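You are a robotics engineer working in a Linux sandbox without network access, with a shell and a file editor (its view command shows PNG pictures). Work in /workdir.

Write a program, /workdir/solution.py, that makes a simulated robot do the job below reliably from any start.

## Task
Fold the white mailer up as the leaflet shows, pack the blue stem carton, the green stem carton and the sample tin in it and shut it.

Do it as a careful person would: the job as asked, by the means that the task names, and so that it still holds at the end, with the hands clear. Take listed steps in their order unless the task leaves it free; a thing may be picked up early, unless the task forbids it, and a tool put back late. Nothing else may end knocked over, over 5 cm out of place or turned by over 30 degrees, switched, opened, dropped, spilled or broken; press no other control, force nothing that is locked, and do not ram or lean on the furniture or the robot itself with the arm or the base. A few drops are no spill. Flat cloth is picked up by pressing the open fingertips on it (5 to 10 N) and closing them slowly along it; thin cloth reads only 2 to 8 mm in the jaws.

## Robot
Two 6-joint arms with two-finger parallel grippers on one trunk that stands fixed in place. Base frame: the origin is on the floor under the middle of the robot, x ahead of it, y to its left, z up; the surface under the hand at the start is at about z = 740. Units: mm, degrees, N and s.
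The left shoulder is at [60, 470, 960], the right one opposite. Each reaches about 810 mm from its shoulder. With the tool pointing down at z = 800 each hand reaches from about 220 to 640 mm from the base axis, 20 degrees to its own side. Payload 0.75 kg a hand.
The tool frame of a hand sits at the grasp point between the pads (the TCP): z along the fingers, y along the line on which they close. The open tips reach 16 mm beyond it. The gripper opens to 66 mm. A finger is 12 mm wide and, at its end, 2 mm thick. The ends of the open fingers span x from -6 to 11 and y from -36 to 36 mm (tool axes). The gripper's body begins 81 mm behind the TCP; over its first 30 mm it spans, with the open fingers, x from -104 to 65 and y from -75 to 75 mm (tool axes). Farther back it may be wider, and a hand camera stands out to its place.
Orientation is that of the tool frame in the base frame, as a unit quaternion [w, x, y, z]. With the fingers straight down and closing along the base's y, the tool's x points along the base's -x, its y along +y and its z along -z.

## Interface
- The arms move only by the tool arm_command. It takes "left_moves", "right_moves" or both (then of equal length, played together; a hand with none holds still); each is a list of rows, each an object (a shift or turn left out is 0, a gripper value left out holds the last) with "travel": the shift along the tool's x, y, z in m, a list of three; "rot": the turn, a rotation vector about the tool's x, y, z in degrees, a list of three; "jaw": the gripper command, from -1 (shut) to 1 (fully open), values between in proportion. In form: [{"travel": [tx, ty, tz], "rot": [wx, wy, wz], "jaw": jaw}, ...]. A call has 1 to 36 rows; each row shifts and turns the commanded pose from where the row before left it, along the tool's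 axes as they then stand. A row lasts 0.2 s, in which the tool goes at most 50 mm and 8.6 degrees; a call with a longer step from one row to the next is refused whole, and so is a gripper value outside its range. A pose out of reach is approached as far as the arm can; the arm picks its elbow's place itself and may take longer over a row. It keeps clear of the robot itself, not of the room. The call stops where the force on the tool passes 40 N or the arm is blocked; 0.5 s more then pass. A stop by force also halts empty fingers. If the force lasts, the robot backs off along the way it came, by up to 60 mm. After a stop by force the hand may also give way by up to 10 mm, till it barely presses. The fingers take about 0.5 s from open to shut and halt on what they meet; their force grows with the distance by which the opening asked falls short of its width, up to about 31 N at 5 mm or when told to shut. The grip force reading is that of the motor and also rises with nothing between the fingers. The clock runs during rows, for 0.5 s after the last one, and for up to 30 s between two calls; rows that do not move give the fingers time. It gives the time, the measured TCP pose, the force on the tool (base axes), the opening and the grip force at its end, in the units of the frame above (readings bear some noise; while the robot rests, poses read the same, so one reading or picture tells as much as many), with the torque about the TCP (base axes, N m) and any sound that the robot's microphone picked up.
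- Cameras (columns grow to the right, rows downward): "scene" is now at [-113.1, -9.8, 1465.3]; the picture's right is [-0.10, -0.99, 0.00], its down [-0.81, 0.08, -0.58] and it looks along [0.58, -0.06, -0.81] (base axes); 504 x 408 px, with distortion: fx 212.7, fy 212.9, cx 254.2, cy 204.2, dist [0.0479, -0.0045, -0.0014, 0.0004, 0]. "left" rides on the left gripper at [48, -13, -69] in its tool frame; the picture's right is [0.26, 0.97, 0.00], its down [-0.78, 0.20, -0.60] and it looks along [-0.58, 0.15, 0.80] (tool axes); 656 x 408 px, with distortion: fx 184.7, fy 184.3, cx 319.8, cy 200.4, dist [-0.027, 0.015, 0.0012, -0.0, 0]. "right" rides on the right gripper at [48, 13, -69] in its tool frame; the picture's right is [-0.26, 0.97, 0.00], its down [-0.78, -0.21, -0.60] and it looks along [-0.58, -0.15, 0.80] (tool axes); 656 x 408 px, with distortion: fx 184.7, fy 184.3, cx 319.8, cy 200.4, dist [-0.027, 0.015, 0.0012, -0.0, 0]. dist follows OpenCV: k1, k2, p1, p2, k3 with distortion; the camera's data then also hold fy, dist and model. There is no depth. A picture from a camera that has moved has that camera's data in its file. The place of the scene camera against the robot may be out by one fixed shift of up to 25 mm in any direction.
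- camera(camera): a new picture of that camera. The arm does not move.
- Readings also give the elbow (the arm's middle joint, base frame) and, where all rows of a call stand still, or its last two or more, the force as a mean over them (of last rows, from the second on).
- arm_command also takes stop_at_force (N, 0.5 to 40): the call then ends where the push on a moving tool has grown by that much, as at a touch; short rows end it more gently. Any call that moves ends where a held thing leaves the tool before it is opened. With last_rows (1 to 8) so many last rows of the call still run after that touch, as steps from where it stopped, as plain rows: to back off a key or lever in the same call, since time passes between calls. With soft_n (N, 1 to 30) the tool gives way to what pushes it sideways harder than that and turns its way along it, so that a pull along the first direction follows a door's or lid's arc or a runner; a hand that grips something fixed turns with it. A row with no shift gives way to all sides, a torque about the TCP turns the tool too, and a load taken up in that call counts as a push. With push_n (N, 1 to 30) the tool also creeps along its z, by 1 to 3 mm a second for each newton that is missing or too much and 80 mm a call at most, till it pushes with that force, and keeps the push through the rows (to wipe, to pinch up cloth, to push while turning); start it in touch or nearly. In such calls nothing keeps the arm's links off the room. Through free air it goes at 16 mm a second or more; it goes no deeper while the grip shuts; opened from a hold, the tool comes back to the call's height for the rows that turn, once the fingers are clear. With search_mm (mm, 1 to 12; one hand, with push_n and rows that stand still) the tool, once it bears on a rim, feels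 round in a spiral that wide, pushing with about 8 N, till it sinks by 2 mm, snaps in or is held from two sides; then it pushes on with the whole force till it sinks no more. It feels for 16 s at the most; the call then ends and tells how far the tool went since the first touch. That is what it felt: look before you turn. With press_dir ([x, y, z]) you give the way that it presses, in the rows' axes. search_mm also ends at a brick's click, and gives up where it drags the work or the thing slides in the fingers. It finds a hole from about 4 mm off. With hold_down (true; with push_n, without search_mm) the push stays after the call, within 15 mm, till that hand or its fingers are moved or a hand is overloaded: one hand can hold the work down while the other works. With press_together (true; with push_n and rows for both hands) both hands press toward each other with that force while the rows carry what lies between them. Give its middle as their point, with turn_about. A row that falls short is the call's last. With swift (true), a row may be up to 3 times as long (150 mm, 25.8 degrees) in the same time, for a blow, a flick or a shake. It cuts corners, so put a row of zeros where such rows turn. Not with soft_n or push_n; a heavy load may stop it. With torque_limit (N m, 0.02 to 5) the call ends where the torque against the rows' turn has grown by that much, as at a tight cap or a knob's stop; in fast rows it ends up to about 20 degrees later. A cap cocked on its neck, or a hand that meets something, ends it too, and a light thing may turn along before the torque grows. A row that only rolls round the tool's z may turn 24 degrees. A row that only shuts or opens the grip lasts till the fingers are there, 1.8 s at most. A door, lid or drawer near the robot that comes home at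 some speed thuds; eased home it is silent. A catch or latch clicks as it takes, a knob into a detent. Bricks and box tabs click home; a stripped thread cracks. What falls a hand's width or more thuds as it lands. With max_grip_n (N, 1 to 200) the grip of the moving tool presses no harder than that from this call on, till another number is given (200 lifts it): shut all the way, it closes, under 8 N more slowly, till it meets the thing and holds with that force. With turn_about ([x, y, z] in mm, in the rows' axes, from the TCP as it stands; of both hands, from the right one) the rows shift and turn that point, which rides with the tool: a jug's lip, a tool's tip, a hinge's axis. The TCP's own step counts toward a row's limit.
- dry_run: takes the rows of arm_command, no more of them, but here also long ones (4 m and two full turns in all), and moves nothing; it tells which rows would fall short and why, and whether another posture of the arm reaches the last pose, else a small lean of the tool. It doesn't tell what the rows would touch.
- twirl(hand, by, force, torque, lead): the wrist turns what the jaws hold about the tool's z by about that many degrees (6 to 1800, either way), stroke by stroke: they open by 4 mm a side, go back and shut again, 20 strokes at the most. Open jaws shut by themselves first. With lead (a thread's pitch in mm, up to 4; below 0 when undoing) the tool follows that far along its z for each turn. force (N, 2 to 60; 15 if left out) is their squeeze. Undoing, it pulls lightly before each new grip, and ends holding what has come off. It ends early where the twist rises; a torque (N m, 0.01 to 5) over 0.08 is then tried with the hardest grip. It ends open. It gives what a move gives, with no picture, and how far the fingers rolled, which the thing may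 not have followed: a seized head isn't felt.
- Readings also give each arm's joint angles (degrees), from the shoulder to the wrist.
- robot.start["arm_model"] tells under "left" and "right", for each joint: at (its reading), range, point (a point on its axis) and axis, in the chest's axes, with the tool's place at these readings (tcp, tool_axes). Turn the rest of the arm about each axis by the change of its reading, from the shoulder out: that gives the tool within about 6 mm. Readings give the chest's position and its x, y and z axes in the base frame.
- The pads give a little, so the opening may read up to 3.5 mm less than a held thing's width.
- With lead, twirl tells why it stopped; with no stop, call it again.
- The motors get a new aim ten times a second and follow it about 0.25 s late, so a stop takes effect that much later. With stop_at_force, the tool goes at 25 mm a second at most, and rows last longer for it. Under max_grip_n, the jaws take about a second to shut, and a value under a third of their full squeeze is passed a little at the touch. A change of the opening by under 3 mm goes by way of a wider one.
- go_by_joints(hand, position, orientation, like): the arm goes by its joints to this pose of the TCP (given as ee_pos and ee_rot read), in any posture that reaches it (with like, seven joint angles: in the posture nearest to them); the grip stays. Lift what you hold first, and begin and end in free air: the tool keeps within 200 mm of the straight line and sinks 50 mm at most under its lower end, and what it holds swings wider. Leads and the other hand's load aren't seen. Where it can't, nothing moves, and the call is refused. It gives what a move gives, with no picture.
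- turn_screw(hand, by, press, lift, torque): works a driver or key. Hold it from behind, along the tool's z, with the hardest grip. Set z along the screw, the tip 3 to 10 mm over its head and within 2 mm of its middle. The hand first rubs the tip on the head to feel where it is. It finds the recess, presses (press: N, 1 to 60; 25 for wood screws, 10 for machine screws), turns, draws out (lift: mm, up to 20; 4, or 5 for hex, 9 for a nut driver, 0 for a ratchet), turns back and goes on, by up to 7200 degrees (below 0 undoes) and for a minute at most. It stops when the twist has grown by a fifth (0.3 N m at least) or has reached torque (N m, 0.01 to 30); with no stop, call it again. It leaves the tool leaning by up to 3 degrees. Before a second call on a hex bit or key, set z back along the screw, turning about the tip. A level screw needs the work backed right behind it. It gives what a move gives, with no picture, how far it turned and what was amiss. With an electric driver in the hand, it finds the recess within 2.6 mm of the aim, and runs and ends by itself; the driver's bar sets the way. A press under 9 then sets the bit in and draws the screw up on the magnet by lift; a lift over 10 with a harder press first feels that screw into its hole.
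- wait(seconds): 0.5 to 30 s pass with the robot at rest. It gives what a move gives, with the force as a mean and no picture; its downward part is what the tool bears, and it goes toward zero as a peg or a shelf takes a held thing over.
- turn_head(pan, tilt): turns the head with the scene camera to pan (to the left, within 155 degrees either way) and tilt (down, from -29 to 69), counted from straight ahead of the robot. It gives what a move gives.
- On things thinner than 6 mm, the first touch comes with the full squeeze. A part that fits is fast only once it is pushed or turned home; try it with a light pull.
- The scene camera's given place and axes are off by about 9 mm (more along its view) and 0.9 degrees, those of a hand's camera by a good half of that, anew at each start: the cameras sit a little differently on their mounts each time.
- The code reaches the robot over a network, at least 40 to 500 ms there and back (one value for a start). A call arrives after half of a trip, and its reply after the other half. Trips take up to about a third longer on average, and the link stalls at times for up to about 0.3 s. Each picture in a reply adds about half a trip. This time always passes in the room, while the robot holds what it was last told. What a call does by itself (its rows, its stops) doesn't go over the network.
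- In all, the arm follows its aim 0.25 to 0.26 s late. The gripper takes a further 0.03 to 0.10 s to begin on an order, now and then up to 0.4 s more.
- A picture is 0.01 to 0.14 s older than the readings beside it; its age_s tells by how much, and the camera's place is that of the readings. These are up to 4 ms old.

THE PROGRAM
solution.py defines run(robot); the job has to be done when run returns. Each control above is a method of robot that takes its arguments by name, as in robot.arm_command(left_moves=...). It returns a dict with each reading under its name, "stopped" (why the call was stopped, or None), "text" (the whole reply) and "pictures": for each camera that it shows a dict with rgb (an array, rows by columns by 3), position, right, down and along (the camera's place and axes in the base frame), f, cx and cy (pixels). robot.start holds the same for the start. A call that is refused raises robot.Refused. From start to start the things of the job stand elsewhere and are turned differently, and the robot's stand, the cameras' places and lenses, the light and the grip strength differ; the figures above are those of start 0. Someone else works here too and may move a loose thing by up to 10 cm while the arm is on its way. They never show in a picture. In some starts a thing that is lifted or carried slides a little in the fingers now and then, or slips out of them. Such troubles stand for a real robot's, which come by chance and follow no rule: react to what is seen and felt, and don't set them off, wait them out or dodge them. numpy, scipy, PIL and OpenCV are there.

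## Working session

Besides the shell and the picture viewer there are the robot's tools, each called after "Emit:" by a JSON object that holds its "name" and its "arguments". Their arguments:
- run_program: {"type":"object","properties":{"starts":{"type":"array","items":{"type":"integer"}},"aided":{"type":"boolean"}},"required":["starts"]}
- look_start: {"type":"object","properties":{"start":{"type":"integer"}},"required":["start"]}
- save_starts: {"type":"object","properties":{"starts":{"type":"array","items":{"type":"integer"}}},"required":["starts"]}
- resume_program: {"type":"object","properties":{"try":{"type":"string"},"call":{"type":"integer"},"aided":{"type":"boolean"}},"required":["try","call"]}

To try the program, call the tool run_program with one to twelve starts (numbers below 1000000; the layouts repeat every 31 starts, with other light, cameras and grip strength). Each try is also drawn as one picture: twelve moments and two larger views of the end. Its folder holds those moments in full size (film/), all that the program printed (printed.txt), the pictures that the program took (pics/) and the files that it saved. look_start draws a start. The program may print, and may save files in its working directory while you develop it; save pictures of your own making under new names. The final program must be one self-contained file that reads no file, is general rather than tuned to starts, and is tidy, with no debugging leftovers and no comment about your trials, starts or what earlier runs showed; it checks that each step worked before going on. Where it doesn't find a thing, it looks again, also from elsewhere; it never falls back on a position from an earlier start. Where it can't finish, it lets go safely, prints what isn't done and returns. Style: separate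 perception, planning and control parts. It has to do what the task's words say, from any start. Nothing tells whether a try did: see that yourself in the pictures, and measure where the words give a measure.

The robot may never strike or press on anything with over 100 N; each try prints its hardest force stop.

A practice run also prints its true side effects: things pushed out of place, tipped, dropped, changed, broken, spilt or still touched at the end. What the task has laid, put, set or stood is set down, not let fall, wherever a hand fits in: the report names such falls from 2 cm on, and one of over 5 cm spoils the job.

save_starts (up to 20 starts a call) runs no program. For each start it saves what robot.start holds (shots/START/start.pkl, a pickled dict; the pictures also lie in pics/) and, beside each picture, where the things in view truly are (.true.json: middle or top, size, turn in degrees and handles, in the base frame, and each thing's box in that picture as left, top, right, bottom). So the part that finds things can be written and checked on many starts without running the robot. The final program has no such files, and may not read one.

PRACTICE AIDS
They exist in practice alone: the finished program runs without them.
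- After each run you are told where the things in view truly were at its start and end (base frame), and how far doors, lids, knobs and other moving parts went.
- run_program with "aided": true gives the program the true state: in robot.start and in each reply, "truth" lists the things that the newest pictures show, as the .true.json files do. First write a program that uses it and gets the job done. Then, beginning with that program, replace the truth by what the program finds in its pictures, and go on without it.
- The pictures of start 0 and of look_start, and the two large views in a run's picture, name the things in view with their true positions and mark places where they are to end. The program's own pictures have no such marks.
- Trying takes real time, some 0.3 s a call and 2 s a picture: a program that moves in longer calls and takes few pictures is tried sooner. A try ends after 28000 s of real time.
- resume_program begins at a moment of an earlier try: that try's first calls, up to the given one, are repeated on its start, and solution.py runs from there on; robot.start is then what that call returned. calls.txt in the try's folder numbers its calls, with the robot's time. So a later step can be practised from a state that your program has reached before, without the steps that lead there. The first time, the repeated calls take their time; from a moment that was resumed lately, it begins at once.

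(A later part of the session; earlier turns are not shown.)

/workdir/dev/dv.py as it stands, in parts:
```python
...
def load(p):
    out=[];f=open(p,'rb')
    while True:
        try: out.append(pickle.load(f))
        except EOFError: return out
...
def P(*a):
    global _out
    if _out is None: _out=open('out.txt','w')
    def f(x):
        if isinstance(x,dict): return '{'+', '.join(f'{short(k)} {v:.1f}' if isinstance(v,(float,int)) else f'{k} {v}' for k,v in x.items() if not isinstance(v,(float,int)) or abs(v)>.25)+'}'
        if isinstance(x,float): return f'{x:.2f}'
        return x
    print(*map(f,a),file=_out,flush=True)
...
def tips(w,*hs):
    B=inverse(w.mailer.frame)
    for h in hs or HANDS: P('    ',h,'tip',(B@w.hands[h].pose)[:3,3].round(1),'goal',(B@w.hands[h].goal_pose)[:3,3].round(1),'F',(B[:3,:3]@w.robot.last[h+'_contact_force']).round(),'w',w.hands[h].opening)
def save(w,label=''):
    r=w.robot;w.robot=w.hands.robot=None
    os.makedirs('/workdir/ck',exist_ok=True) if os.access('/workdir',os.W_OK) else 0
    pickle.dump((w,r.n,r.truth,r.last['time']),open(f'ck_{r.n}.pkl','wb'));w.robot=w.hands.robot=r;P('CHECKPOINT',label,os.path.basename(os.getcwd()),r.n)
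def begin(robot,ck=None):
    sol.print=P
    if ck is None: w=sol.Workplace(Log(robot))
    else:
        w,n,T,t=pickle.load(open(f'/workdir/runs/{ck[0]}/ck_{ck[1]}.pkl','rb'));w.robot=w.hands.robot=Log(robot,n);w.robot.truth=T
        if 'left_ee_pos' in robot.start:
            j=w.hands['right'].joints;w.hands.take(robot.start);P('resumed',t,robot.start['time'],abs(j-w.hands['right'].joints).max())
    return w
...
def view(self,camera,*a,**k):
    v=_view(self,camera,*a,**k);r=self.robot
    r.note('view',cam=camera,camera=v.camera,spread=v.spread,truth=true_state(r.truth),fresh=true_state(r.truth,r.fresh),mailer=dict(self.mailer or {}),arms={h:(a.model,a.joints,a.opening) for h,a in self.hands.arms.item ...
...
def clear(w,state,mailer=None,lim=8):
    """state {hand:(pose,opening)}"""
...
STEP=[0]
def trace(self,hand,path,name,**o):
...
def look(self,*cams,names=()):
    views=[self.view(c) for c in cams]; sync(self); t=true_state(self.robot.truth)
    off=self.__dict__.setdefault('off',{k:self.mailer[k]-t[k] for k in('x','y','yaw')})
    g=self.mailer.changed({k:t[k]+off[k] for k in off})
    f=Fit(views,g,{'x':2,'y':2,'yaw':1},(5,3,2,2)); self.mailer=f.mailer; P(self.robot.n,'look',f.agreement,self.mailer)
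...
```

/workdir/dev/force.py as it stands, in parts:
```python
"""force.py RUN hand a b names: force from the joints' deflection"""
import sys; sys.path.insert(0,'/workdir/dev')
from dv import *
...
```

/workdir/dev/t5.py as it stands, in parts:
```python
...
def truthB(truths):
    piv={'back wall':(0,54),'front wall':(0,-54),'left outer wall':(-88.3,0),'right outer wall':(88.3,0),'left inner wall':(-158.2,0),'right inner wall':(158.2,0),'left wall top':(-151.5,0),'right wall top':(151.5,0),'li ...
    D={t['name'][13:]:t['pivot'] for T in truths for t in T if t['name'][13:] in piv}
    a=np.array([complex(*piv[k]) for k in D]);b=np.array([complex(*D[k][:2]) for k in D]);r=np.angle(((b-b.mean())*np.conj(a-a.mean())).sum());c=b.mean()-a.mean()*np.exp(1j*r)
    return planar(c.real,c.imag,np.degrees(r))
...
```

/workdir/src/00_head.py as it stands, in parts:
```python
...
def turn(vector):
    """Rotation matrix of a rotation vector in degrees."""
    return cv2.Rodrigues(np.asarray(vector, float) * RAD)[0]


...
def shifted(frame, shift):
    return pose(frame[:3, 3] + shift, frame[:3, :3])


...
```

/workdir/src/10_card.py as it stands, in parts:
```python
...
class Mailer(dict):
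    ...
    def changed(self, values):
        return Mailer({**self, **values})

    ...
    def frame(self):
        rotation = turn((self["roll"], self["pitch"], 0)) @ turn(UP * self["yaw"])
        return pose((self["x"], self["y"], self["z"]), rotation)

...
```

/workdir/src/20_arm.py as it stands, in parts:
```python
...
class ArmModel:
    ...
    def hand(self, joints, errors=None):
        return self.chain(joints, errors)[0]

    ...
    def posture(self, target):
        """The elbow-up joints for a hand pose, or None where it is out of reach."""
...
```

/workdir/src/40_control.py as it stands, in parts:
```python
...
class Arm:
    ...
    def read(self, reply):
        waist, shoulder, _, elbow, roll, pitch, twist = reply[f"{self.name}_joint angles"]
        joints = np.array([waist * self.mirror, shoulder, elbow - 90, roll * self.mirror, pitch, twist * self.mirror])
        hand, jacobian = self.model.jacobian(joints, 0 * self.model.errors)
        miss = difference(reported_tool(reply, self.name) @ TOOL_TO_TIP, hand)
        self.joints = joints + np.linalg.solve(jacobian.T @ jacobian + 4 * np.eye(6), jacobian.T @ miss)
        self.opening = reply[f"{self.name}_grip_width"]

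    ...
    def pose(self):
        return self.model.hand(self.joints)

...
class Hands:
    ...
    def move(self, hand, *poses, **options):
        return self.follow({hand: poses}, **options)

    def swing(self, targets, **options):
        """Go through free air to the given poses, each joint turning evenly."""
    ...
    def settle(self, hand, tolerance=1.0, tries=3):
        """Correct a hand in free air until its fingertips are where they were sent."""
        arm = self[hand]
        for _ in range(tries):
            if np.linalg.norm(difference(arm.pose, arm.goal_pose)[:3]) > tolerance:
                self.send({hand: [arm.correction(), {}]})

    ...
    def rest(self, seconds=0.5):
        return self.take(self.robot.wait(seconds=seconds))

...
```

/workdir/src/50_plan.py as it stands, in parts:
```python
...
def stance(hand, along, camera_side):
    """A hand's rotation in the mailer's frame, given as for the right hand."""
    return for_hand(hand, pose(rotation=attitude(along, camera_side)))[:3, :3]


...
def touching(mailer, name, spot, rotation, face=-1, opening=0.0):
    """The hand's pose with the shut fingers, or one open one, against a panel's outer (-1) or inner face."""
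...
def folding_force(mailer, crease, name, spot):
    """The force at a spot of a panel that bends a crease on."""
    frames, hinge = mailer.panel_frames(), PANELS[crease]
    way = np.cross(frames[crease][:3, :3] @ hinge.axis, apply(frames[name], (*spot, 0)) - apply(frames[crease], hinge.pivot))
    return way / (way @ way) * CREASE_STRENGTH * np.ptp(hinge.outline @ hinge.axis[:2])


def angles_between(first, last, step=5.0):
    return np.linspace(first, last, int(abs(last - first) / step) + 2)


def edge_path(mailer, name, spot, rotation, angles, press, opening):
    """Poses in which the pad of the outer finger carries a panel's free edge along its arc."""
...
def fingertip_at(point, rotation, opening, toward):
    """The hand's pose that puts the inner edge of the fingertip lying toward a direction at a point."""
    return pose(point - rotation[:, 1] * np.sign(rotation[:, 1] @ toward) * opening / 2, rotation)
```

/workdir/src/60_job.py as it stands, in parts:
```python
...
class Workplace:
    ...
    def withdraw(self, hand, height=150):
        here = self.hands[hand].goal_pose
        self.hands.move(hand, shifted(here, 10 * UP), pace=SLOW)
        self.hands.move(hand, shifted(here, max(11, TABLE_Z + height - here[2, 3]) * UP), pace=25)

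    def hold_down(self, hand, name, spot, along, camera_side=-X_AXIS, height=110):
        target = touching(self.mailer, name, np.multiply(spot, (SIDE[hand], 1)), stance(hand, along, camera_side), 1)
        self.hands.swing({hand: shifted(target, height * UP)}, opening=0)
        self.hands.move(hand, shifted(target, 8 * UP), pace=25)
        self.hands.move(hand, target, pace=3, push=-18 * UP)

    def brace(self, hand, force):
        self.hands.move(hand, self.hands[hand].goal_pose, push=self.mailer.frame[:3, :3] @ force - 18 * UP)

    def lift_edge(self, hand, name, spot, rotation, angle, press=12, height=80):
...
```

```bash
cd /workdir && ./o
```

```text
== /workdir/runs/034_start14
resumed 190.90 191.00 0.06
98 look 0.98 {x 391.9, y -9.9, z 741.5, yaw -91.1, Rtop 0.3}
102 Rbe/back 8 0 e[-2,2,5] @ 393.00 -13.00 -90.00 0
106 look 0.98 {x 393.1, y -9.5, z 741.5, yaw -89.7, Louter 0.4, Rbe 7.8}
109 look 0.99 {x 393.2, y -9.6, z 741.5, yaw -89.7, Louter 0.4, Rbe 7.8}
113 Rbe/back 56 0 e[1,2,6] @ 393.00 -13.00 -90.00 0
117 look 0.99 {x 393.3, y -9.8, z 741.5, yaw -89.5, Louter 0.5, Rbe 24.3}
CHECKPOINT  034_start14 117
123 Rbe/back 24 0 e[0,0,-1] | 35 0 e[1,0,0] @ 393.00 -13.00 -90.00 0
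126 Rbe/back 59 3 e[2,3,3] | 112 3 e[2,3,6] | 144 0 e[-5,3,11] @ 395.00 -12.00 -88.00 0
l.f--floor -0; l.f+-floor -0; l.cam-back 8; l.cam-lid -5; l.cam-Lwing -1; r.f--back 0; r.f--Rbe -1; r.f--Rwing 0; r.r--Rbe 4; r.r--Rwing 1; r.rail-Rwing 4; r.mount-Rwing 0; l.rail-r.f+ 15
132 Rbe/back 123 0 e[-4,0,10] | 116 0 e[-4,-3,7] | 111 0 e[-3,-5,3] | 109 0 e[-3,-7,1] | 74 0 e[-3,-9,-3] | 74 0 e[-1,-9,-4] @ 395.00 -13.00 -88.00 0
135 Rbe/back 41 0 e[1,-1,-1] @ 395.00 -13.00 -88.00 0
138 look 0.96 {x 395.0, y -9.2, z 741.5, yaw -87.4, Louter 0.5, Rbe 57.4}
CHECKPOINT  034_start14 140
149 look 0.97 {x 394.4, y -9.1, z 741.5, yaw -87.4, Rbe 57.4}
153 Rfe/front 44 0 e[9,-1,3] @ 394.00 -12.00 -88.00 0
157 look 0.96 {x 394.8, y -8.6, z 741.5, yaw -87.6, Rfe 16.8, Rbe 57.5}
CHECKPOINT  034_start14 157
163 Rfe/front 17 0 e[1,0,0] | 33 1 e[2,1,1] @ 395.00 -12.00 -88.00 0
166 Rfe/front 34 10 e[1,3,2] | 32 12 e[2,4,2] | 32 14 e[4,5,1] @ 395.00 -12.00 -89.00 0
l.f--floor -0; l.f+-floor -0; l.rail-front 5; r.f--front 0; r.f--Rfe -1; r.r--Rfe 7; l.cam-r.f+ 23
172 Rfe/front 34 24 e[3,5,-2] | 35 39 e[3,4,-3] | 35 58 e[3,5,-1] | 34 73 e[3,4,-1] | 34 87 e[3,4,-2] | 33 94 e[3,1,-3] @ 396.00 -12.00 -89.00 0
175 Rfe/front 21 54 e[1,-2,1] @ 396.00 -12.00 -89.00 0
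178 look 0.87 {x 396.0, y -8.1, z 741.5, yaw -88.6, front 53.2, Rfe 18.7, Rbe 57.5}
CHECKPOINT  034_start14 180
15:55:37
```

```bash
cd /workdir && cat > dev/off.py <<'E'
"""offline: w from a checkpoint"""
import sys; sys.path.insert(0,'/workdir/dev')
from dv import *
def ck(run,n):
    w,n,T,t=pickle.load(open(glob.glob(f'/workdir/runs/{run}*/ck_{n}.pkl')[0],'rb')); return w
E
python3 - <<'E'
import sys; sys.path.insert(0,'/workdir/dev')
from off import *
w=ck('024',89); M=w.mailer
for hs in (((0,0),(-.45,.25,-1),(0,1,0),0),((20,0),(0,.45,-1),(0,1,0),44),((25,5),(0,.55,-1),(0,1,0),44)):
  Hd=M.frame@pose((-hs[0][0],hs[0][1],3),stance('left',*hs[1:3]))
  print(hs,w.hands['left'].model.posture(Hd).round())
  R=stance('right',(-.22,0,-1),(0,-1,0))
  print('  lift',clear(w,{'right':(edge_path(M,'right back ear',(135,75),R,[45],11,38)[0],38),'left':(Hd,hs[3])}))
  R=stance('right',(-1.45,0,-1),(0,-1,0))
  for a in (20,60,95):
    m=M.changed({'back':a,'right back ear':35}); T=touching(m,'back',(72,108),turn(((a-20)*.67,0,0))@R,opening=66)
    print('  ',a,w.hands['right'].model.posture(T).round(),clear(w,{'right':(T,66),'left':(Hd,hs[3])},m))
for hs in (((25,-5),(0,-.3,-1),(0,-1,0),44),((10,5),(-.75,0,-1),(-1,0,0),44)):
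  Hd=M.frame@pose((-hs[0][0],hs[0][1],3),stance('left',*hs[1:3]))
  print(hs,w.hands['left'].model.posture(Hd).round())
  R=stance('right',(-.22,0,-1),(0,-1,0))
  print('  lift',clear(w,{'right':(edge_path(M,'right front ear',(135,-75),R,[45],11,38)[0],38),'left':(Hd,hs[3])}))
  R=stance('right',(-1.45,0,-1),(0,-1,0))
  for a in (20,60,95):
    m=M.changed({'front':a,'right front ear':35,'back':55}); T=touching(m,'front',(72,-108),turn((-(a-20)*.67,0,0))@R,opening=66)
    print('  ',a,w.hands['right'].model.posture(T).round(),clear(w,{'right':(T,66),'left':(Hd,hs[3])},m))
E
```

```text
((0, 0), (-0.45, 0.25, -1), (0, 1, 0), 0) [-54.  44.  -4. -12.  21. 132.]
  lift l.f--floor -0; l.f+-floor 1
   20 [ 27.  51.  -9.  78.  48. -31.] l.f--floor -0; l.f+-floor 1; r.f--back -0; r.f--Rbe -2; r.f--Rwing -1; r.r--Rbe -4; r.r--Rwing 5
   60 [ 32.  39.  13. 112.  36. -83.] l.f--floor -0; l.f+-floor 1; r.f--back -0; r.f--Rbe -1; r.f--Rwing -1; r.r--Rbe -4; r.r--Rwing 1; l.rail-r.r+ 25
   95 [ 39.  37.  28. -28. -45.  45.] l.f--floor -0; l.f+-floor 1; l.cam-lid 1; l.cam-Lwing 6; r.f--back -1; r.f--Rbe -1; r.f--Rwing 1; r.r--Rbe 0; r.r--Rwing 1; r.mount-Rwing 7; l.rail-r.f+ 20
((20, 0), (0, 0.45, -1), (0, 1, 0), 44) [-62.  49. -15.  27.  45. 100.]
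  lift l.f--floor 0; l.f+-floor 0
   20 [ 27.  51.  -9.  78.  48. -31.] l.f--floor 0; l.f+-floor 0; r.f--back -0; r.f--Rbe -2; r.f--Rwing -1; r.r--Rbe -4; r.r--Rwing 5
   60 [ 32.  39.  13. 112.  36. -83.] l.f--floor 0; l.f+-floor 0; r.f--back -0; r.f--Rbe -1; r.f--Rwing -1; r.r--Rbe -4; r.r--Rwing 1
   95 [ 39.  37.  28. -28. -45.  45.] l.f--floor 0; l.f+-floor 0; r.f--back -1; r.f--Rbe -1; r.f--Rwing 1; r.r--Rbe 0; r.r--Rwing 1; r.mount-Rwing 7; l.rail-r.f+ 1
((25, 5), (0, 0.55, -1), (0, 1, 0), 44) [-63.  49. -12.  34.  43.  93.]
  lift l.f--floor -1; l.f+-floor -1
   20 [ 27.  51.  -9.  78.  48. -31.] l.f--floor -1; l.f+-floor -1; r.f--back -0; r.f--Rbe -2; r.f--Rwing -1; r.r--Rbe -4; r.r--Rwing 5
   60 [ 32.  39.  13. 112.  36. -83.] l.f--floor -1; l.f+-floor -1; r.f--back -0; r.f--Rbe -1; r.f--Rwing -1; r.r--Rbe -4; r.r--Rwing 1
   95 [ 39.  37.  28. -28. -45.  45.] l.f--floor -1; l.f+-floor -1; r.f--back -1; r.f--Rbe -1; r.f--Rwing 1; r.r--Rbe 0; r.r--Rwing 1; r.mount-Rwing 7; l.rail-r.f+ 6Traceback (most recent call last):
  File "<stdin>", line 15, in <module>
AttributeError: 'NoneType' object has no attribute 'round'
```

```bash
cd /workdir && python3 - <<'E'
s=open('src/60_job.py').read()
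i=s.index('    def hold_down'); j=s.index('    def brace')
s=s[:i]+'''    def hold_down(self, hand, spot, lean, opening=40, height=110):
        """Press the card on the table with both fingertips; spot and lean are given as for the right hand."""
        target = self.at(hand, (*spot, HALF_THICK + 4.9 * np.sin(np.arctan(np.hypot(*lean)))), (*lean, -1), (*lean, 0))
        self.hands.swing({hand: shifted(target, height * UP)}, opening=opening)
        self.hands.move(hand, shifted(target, 8 * UP), pace=25)
        self.hands.move(hand, target, pace=3, push=-18 * UP)

'''+s[j:]
open('src/60_job.py','w').write(s)
E
cat > solution.py <<'E'
import sys; sys.path.insert(0,'/workdir/dev')
from dv import *
@main
def run(robot):
    w=begin(robot,('024_start14',89)); H=w.hands
    for wall,s in (('back',1),('front',-1)):
        ear=f'right {wall} ear'
        w.hold_down('left',*(((5,5),(-.3,.42)) if s>0 else ((10,0),(-.75,0))))
        w.brace('left',(3,0,0)); tips(w,'left')
        STEP[0]=0
        R=stance('right',(-.22,0,-1),(0,-1,0))
        for k in range(4):
            if w.mailer[ear]>6.5: break
            w.lift_edge('right',ear,(135.1,s*75),R,*((44,11) if w.mailer[ear]<2.5 else (34,6)))
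            w.withdraw('right',70); w.look('right')
        save(w)
        M=w.mailer; B=M.frame; op=66
        R=stance('right',(-1.45,0,-1),(0,-1,0))
        def at(p): return B@fingertip_at(np.multiply(p,(1,s,1)),R,op,-UP)
        H.swing({'right':at((145,88,40))},opening=op); H.move('right',at((141,88,8))); H.move('right',at((140,88,1.5)),pace=3); H.settle('right',1.5)
        STEP[0]=1; y=106-3*s
        w.trace('right',[at(p) for p in ((125,88,2),(100,y,2.5),(80,y,2.5),(73,y,3))],ear,pace=4,push=[0*UP]*3+[2*UP-4*B[:3,0]])
        def arc(A,x=72): return [touching(M.changed({wall:a}),wall,(x,s*y),turn((s*max(0,a-15)*.6,0,0))@R,opening=op) for a in A]
        def force(A): return [folding_force(M.changed({wall:a}),wall,wall,(70,s*105)) for a in A]
        P(clear(w,{'right':(arc([95])[0],op),'left':(H['left'].pose,40)},M.changed({wall:95,ear:30})))
        STEP[0]=3; A=angles_between(15,95)
        w.trace('right',arc(A),ear,pace=3,push=force(A))
        H.rest(4); w.view('right')
        STEP[0]=0
        w.trace('right',arc(angles_between(95,45)),ear,pace=6)
        g=H['right'].goal_pose; H.move('right',shifted(g,-90*g[:3,2])); w.look('right','scene')
        w.withdraw('left',110)
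        save(w)
E
```

```text
(no output)
```

Emit:
{"name": "resume_program", "arguments": {"try": "024_start14", "call": 89, "aided": true}}

```text
start 14: the program ran to its end; ended at 356 s after 90 calls; force stops 0; side effects: none; picture: runs/035_start14/film.png
truly, at the start (base frame, mm): white mailer middle [390.0, -103.0, 741.0], turned -97.0 degrees; blue stem carton middle [433.0, 169.0, 749.0], turned 9.0 degrees; white mailer inside top [394.0, -104.0, 743.0], turned -97.0 degrees; green stem carton middle [411.0, -459.0, 749.0], turned -29.0 degrees; sample tin middle [474.0, -349.0, 748.0], turned -98.0 degrees; white mailer right inner wall middle [365.0, -291.0, 741.0], turned to 0.0 degrees (shut 90.0, open 0.0); white mailer right wall top middle [370.0, -257.0, 741.0], turned to 0.0 degrees (shut 90.0, open 0.0); white mailer right outer wall middle [374.0, -222.0, 741.0], turned to -0.0 degrees (shut 90.0, open 0.0); white mailer right front ear middle [292.0, -200.0, 741.0], turned to -0.0 degrees (shut 90.0, open 0.0); white mailer right back ear middle [459.0, -222.0, 741.0], turned to 0.0 degrees (shut 90.0, open 0.0); white mailer left front ear middle [321.0, 16.0, 741.0], turned to -0.0 degrees (shut 90.0, open 0.0); white mailer right lid wing middle [545.0, -225.0, 741.0], turned to 0.0 degrees (shut 90.0, open 0.0); white mailer left outer wall middle [405.0, 16.0, 741.0], turned to -0.0 degrees (shut 90.0, open 0.0); white mailer left wall top middle [410.0, 50.0, 741.0], turned to 0.0 degrees (shut 90.0, open 0.0); white mailer front wall middle [305.0, -92.0, 741.0], turned to 0.0 degrees (shut 90.0, open 0.0); white mailer back wall middle [475.0, -114.0, 741.0], turned to -0.0 degrees (shut 90.0, open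 0.0)
truly, at the end (base frame, mm): white mailer middle [393.0, -12.0, 741.0], turned -90.0 degrees; blue stem carton middle [558.0, 166.0, 749.0], turned 0.0 degrees; white mailer inside top [397.0, -12.0, 743.0], turned -90.0 degrees; green stem carton middle [411.0, -459.0, 749.0], turned -29.0 degrees; white mailer right front ear middle [327.0, -120.0, 770.0], turned to 17.3 degrees (shut 90.0, open 0.0); white mailer front wall middle [320.0, -12.0, 766.0], turned to 52.8 degrees (shut 90.0, open 0.0); white mailer back wall middle [471.0, -12.0, 762.0], turned to 41.2 degrees (shut 90.0, open 0.0); white mailer right wall top middle [394.0, -167.0, 742.0], turned to 0.2 degrees (shut 90.0, open 0.0); white mailer right outer wall middle [394.0, -132.0, 742.0], turned to 0.0 degrees (shut 90.0, open 0.0); white mailer right inner wall middle [394.0, -201.0, 742.0], turned to -0.0 degrees (shut 90.0, open 0.0); white mailer lid middle [534.0, -12.0, 817.0], turned to -0.4 degrees (shut 90.0, open 0.0); white mailer left front ear middle [321.0, 96.0, 766.0], turned to 0.0 degrees (shut 90.0, open 0.0); white mailer left back ear middle [469.0, 97.0, 761.0], turned to 0.0 degrees (shut 90.0, open 0.0); white mailer left outer wall middle [393.0, 108.0, 742.0], turned to 0.0 degrees (shut 90.0, open 0.0); white mailer left lid wing middle [534.0, 89.0, 817.0], turned to 0.0 degrees (shut 90.0, open 0.0); white mailer right back ear middle [466.0, -120.0, 766.0], turned to 16.3 degrees (shut 90.0, open 0.0)
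truly, parts that move: white mailer right inner wall turns from 90 (shut) to 0 (open) degrees: 0 at the start, 0 to 0 on the way, -0 at the end; white mailer right wall top turns from 90 (shut) to 0 (open) degrees: 0 at the start, 0 to 0.3 on the way, 0.2 at the end; white mailer right outer wall turns from 90 (shut) to 0 (open) degrees: -0 at the start, -0 to 0.1 on the way, 0 at the end; white mailer right front ear turns from 90 (shut) to 0 (open) degrees: -0 at the start, -0 to 34 on the way, 17.3 at the end; white mailer right back ear turns from 90 (shut) to 0 (open) degrees: 0 at the start, 0 to 34.8 on the way, 16.3 at the end; white mailer left front ear turns from 90 (shut) to 0 (open) degrees: -0 at the start, -0 to -0 on the way, 0 at the end; white mailer right lid wing turns from 90 (shut) to 0 (open) degrees: 0 at the start, 0 to 0.1 on the way, 0.1 at the end; white mailer left outer wall turns from 90 (shut) to 0 (open) degrees: -0 at the start, -0 to 0.2 on the way, 0 at the end
```

```bash
cd /workdir && ./o
```

```text
== /workdir/runs/035_start14
resumed 190.90 191.00 0.06
     left tip [-6.2  3.3  3.4] goal [-5.   5.   3.7] F [-5. -3. 23.] w 40.00
98 look 0.98 {x 392.0, y -10.7, z 741.5, yaw -91.0, Rtop 0.3}
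102 Rbe/back 4 0 e[0,2,5] @ 394.00 -14.00 -90.00 0
106 look 0.98 {x 393.6, y -10.3, z 741.5, yaw -89.9, Rbe 4.2}
109 look 0.99 {x 393.8, y -10.4, z 741.5, yaw -90.0, Rbe 4.2}
113 Rbe/back 35 0 e[4,1,2] @ 394.00 -14.00 -90.00 0
117 look 0.96 {x 393.7, y -10.2, z 741.5, yaw -89.9, Rbe 12.0}
CHECKPOINT  035_start14 117
125 Rbe/back 12 0 e[1,0,0] | 23 0 e[2,-1,-1] | 33 1 e[8,2,-2] | 34 3 e[10,5,-3] @ 395.00 -14.00 -90.00 0
l.f--floor -0; l.f+-floor -0; l.rail-lid 5; l.rail-Lwing 5; l.cam-lid 6; r.f--back -0; r.f--Rbe -2; r.r--Rbe -3; r.r--Rwing 4; r.mount-Rwing 3; l.cam-r.f+ 14
131 Rbe/back 34 8 e[9,5,-5] | 35 20 e[11,4,-6] | 34 36 e[11,4,-5] | 34 50 e[11,5,-5] | 33 66 e[11,5,-4] | 31 83 e[10,4,-4] @ 394.00 -14.00 -90.00 0
134 Rbe/back 27 48 e[3,3,3] @ 394.00 -14.00 -90.00 0
137 look 0.97 {x 394.2, y -10.7, z 741.5, yaw -89.6, back 41.9, lid 0.4, tuck -0.9, Rbe 16.3}
CHECKPOINT  035_start14 139
     left tip [-12.6   0.    4.5] goal [-10.   -0.    4.4] F [-6. -3. 19.] w 40.00
148 look 0.96 {x 393.7, y -9.8, z 741.5, yaw -89.5, back 41.4, lid -0.4, tuck -0.9, Rbe 16.3}
152 Rfe/front 7 0 e[2,-1,2] @ 394.00 -13.00 -90.00 0
156 look 0.98 {x 393.7, y -9.6, z 741.5, yaw -89.6, back 41.3, lid -0.4, tuck -0.9, Rfe 7.2, Rbe 16.3}
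CHECKPOINT  035_start14 156
165 Rfe/front 10 0 e[1,0,0] | 23 0 e[2,-1,-1] | 30 4 e[4,1,-2] | 31 9 e[3,1,-3] @ 394.00 -13.00 -90.00 0
l.f--floor 1; l.f+-floor 0; l.r+-front -1; l.r+-Lfe 7; l.rail-front 6; l.rail-Lfe 4; r.f--front 0; r.f--Rfe -2; r.r--Rfe 5; r.mount-Rbe -3
171 Rfe/front 32 19 e[3,3,-3] | 33 36 e[3,4,-1] | 34 52 e[3,5,-2] | 34 67 e[3,4,-3] | 34 81 e[3,4,-3] | 33 94 e[3,2,-4] @ 394.00 -13.00 -90.00 0
174 Rfe/front 21 56 e[2,-2,0] @ 394.00 -13.00 -90.00 0
177 look 0.88 {x 394.2, y -10.0, z 741.5, yaw -89.3, front 52.9, back 41.3, lid -0.4, tuck -0.9, Rfe 17.4, Rbe 16.3}
CHECKPOINT  035_start14 179
16:01:00
```

```bash
cd /workdir && ls && wc -l src/*.py dev/*.py && cat src/00_head.py src/10_card.py
```

```text
ck
dev
o
pics
runs
shots
solution.py
src
start0
summ.py
   74 src/00_head.py
   94 src/10_card.py
  119 src/20_arm.py
  322 src/30_vision.py
  204 src/40_control.py
  100 src/50_plan.py
   88 src/60_job.py
   23 dev/cam0.py
  156 dev/dv.py
   14 dev/force.py
   48 dev/h0.py
   10 dev/lag.py
   16 dev/mont.py
    5 dev/off.py
   21 dev/rect.py
    7 dev/servo.py
   12 dev/t1.py
   41 dev/t2.py
   14 dev/t3.py
   32 dev/t4.py
   51 dev/t5.py
   37 dev/t6.py
   23 dev/t7.py
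   22 dev/t8.py
   10 dev/t9.py
   14 dev/tip.py
 1557 total
"""Fold the white mailer, pack two stem cartons and a tin in it, and shut it.

The file has five parts: models (the card and the arms), perception, control,
planning, and the job itself.  Lengths are in mm, angles in degrees, forces in N.
"""
import copy

import cv2
import numpy as np
from scipy.ndimage import gaussian_filter, gaussian_filter1d, map_coordinates
from scipy.spatial.transform import Rotation

TABLE_Z = 740.0
HANDS = ("left", "right")
X_AXIS, Y_AXIS, UP = np.eye(3)
RAD = np.pi / 180


class StepFailed(Exception):
    """A step of the job could not be done."""


def unit(v):
    v = np.asarray(v, float)
    return v / np.maximum(np.linalg.norm(v, axis=-1, keepdims=True), 1e-9)


def turn(vector):
    """Rotation matrix of a rotation vector in degrees."""
    return cv2.Rodrigues(np.asarray(vector, float) * RAD)[0]


def turn_vector(matrix):
    return Rotation.from_matrix(matrix).as_rotvec() / RAD


def pose(position=(0, 0, 0), rotation=np.eye(3)):
    result = np.eye(4)
    result[:3, :3], result[:3, 3] = rotation, position
    return result


def inverse(frame):
    return pose(-frame[:3, 3] @ frame[:3, :3], frame[:3, :3].T)


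def apply(frame, points):
    return np.asarray(points, float) @ frame[:3, :3].T + frame[:3, 3]


def nudged(frame, step):
    """The frame shifted by step[:3] and turned in place by step[3:]."""
    return pose(frame[:3, 3] + step[:3], turn(step[3:]) @ frame[:3, :3])


def difference(frame, other):
    """The step that nudges `other` onto `frame`."""
    return np.r_[frame[:3, 3] - other[:3, 3], turn_vector(frame[:3, :3] @ other[:3, :3].T)]


def shifted(frame, shift):
    return pose(frame[:3, 3] + shift, frame[:3, :3])


def heading(angle):
    return np.array([np.cos(angle * RAD), np.sin(angle * RAD), 0.0])


def wrapped(angle, period=360.0):
    return (angle + period / 2) % period - period / 2


def cuboid(xs, ys, zs):
    return np.array([(x, y, z) for x in xs for y in ys for z in zs], float)
# ======================================================================
# Models: the mailer
# ======================================================================
# The mailer's frame lies in the middle of its floor: x to the right, y toward
# the lid, z up.  Outlines and creases are given on the flat blank.

HALF_THICK = 1.5
FLOOR_X, FLOOR_Y, WALL = 88.3, 54.0, 63.0
EAR_X, INNER_X, LID_X = 84.8, 81.6, 77.0
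LID_LENGTH, TUCK_LENGTH, INNER_LENGTH = 105.3, 57.0, 61.8
CREASE_STRENGTH = 1.8  # N mm of torque for each mm of a crease
SIDE = {"left": -1, "right": 1}


class Panel:
    """A rigid panel that turns about its crease with its parent; 90 is folded."""

    def __init__(self, parent, pivot, axis, outline):
        self.parent = parent
        self.pivot, self.axis = np.r_[pivot, 0.0], np.r_[axis, 0.0]
        outline = np.array(outline, float)
        anticlockwise = cv2.contourArea(outline.astype(np.float32), True) > 0
        self.outline = outline if anticlockwise else outline[::-1]
        hull = cv2.convexHull(self.outline.astype(np.float32))[:, 0].astype(float)
        self.normals = unit(np.roll(hull, -1, 0) - hull)[:, ::-1] * (1, -1)
        self.offsets = (self.normals * hull).sum(1)

    def outside_by(self, points):
        return (points[..., :2] @ self.normals.T - self.offsets).max(-1)


def build_panels():
    def both_halves(half):
        return half + [(-x, y) for x, y in reversed(half)]

    lid_y = FLOOR_Y + WALL
    tuck_y = lid_y + LID_LENGTH
    panels = {
        "floor": Panel(None, (0, 0), (0, 0), both_halves([(FLOOR_X, -FLOOR_Y), (FLOOR_X, FLOOR_Y)])),
        "front": Panel("floor", (0, -FLOOR_Y), (-1, 0), both_halves(
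            [(3.5, -107), (8.5, -111), (10.5, -117), (EAR_X, -117), (EAR_X, -FLOOR_Y)])),
        "back": Panel("floor", (0, FLOOR_Y), (1, 0), both_halves([(EAR_X, FLOOR_Y), (EAR_X, lid_y)])),
        "lid": Panel("back", (0, lid_y), (1, 0), both_halves([(LID_X, lid_y), (LID_X, tuck_y)])),
        "tuck": Panel("lid", (0, tuck_y), (1, 0), both_halves(
            [(73, tuck_y), (72.3, 262), (65.6, 273.6), (55, 279.2)])),
    }
    ear = [(EAR_X, 57.2), (131, 57.2), (135.1, 61), (135.1, 99.2), (110, 113.7), (EAR_X, 115.3)]
    wing = [(LID_X, 119), (88, 121.7), (100, 127.9), (111, 137.1), (122, 150.3), (131.2, 164),
            (131.2, 196.8), (LID_X, 215.4)]
    strips = [("outer", "floor", FLOOR_X, 55.6, 151.5, 55.6), ("top", "outer", 151.5, 51.8, 158.2, 51.6),
              ("inner", "top", 158.2, 51.6, 220.0, 48.7)]
    for side, sign in SIDE.items():
        axis = (0, -sign)
        for wall, way in (("front", -1), ("back", 1)):
            panels[f"{side} {wall} ear"] = Panel(wall, (sign * EAR_X, 0), axis, np.multiply(ear, (sign, way)))
        panels[f"{side} wing"] = Panel("lid", (sign * LID_X, 0), axis, np.multiply(wing, (sign, 1)))
        for name, parent, x0, y0, x1, y1 in strips:
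            outline = np.multiply([(x0, -y0), (x1, -y1), (x1, y1), (x0, y0)], (sign, 1))
            parent = parent if parent == "floor" else f"{side} {parent}"
            panels[f"{side} {name}"] = Panel(parent, (sign * x0, 0), axis, outline)
    return panels


PANELS = build_panels()
SLOTS = [np.array([(-2.3, -11.2), (-2.3, 11.2), (2.3, 11.2), (2.3, -11.2)]) + (x, y)
         for x in (-81.9, 81.9) for y in (-28.4, 28.4)]
PLACE = ("x", "y", "z", "roll", "pitch", "yaw")
CREASES = tuple(PANELS)[1:]
FREEDOMS = PLACE + CREASES


class Mailer(dict):
    """Where the mailer lies and how far each of its creases is folded."""

    def __init__(self, values=()):
        super().__init__(dict.fromkeys(FREEDOMS, 0.0), z=TABLE_Z + HALF_THICK)
        self.update(values)

    def changed(self, values):
        return Mailer({**self, **values})

    @property
    def frame(self):
        rotation = turn((self["roll"], self["pitch"], 0)) @ turn(UP * self["yaw"])
        return pose((self["x"], self["y"], self["z"]), rotation)

    def panel_frames(self):
        """For each panel, the map from the flat blank to the world."""
        frames = {"floor": self.frame}
        for name in CREASES:
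            panel = PANELS[name]
            rotation = turn(panel.axis * self[name])
            frames[name] = frames[panel.parent] @ pose(panel.pivot - rotation @ panel.pivot, rotation)
        return frames
```

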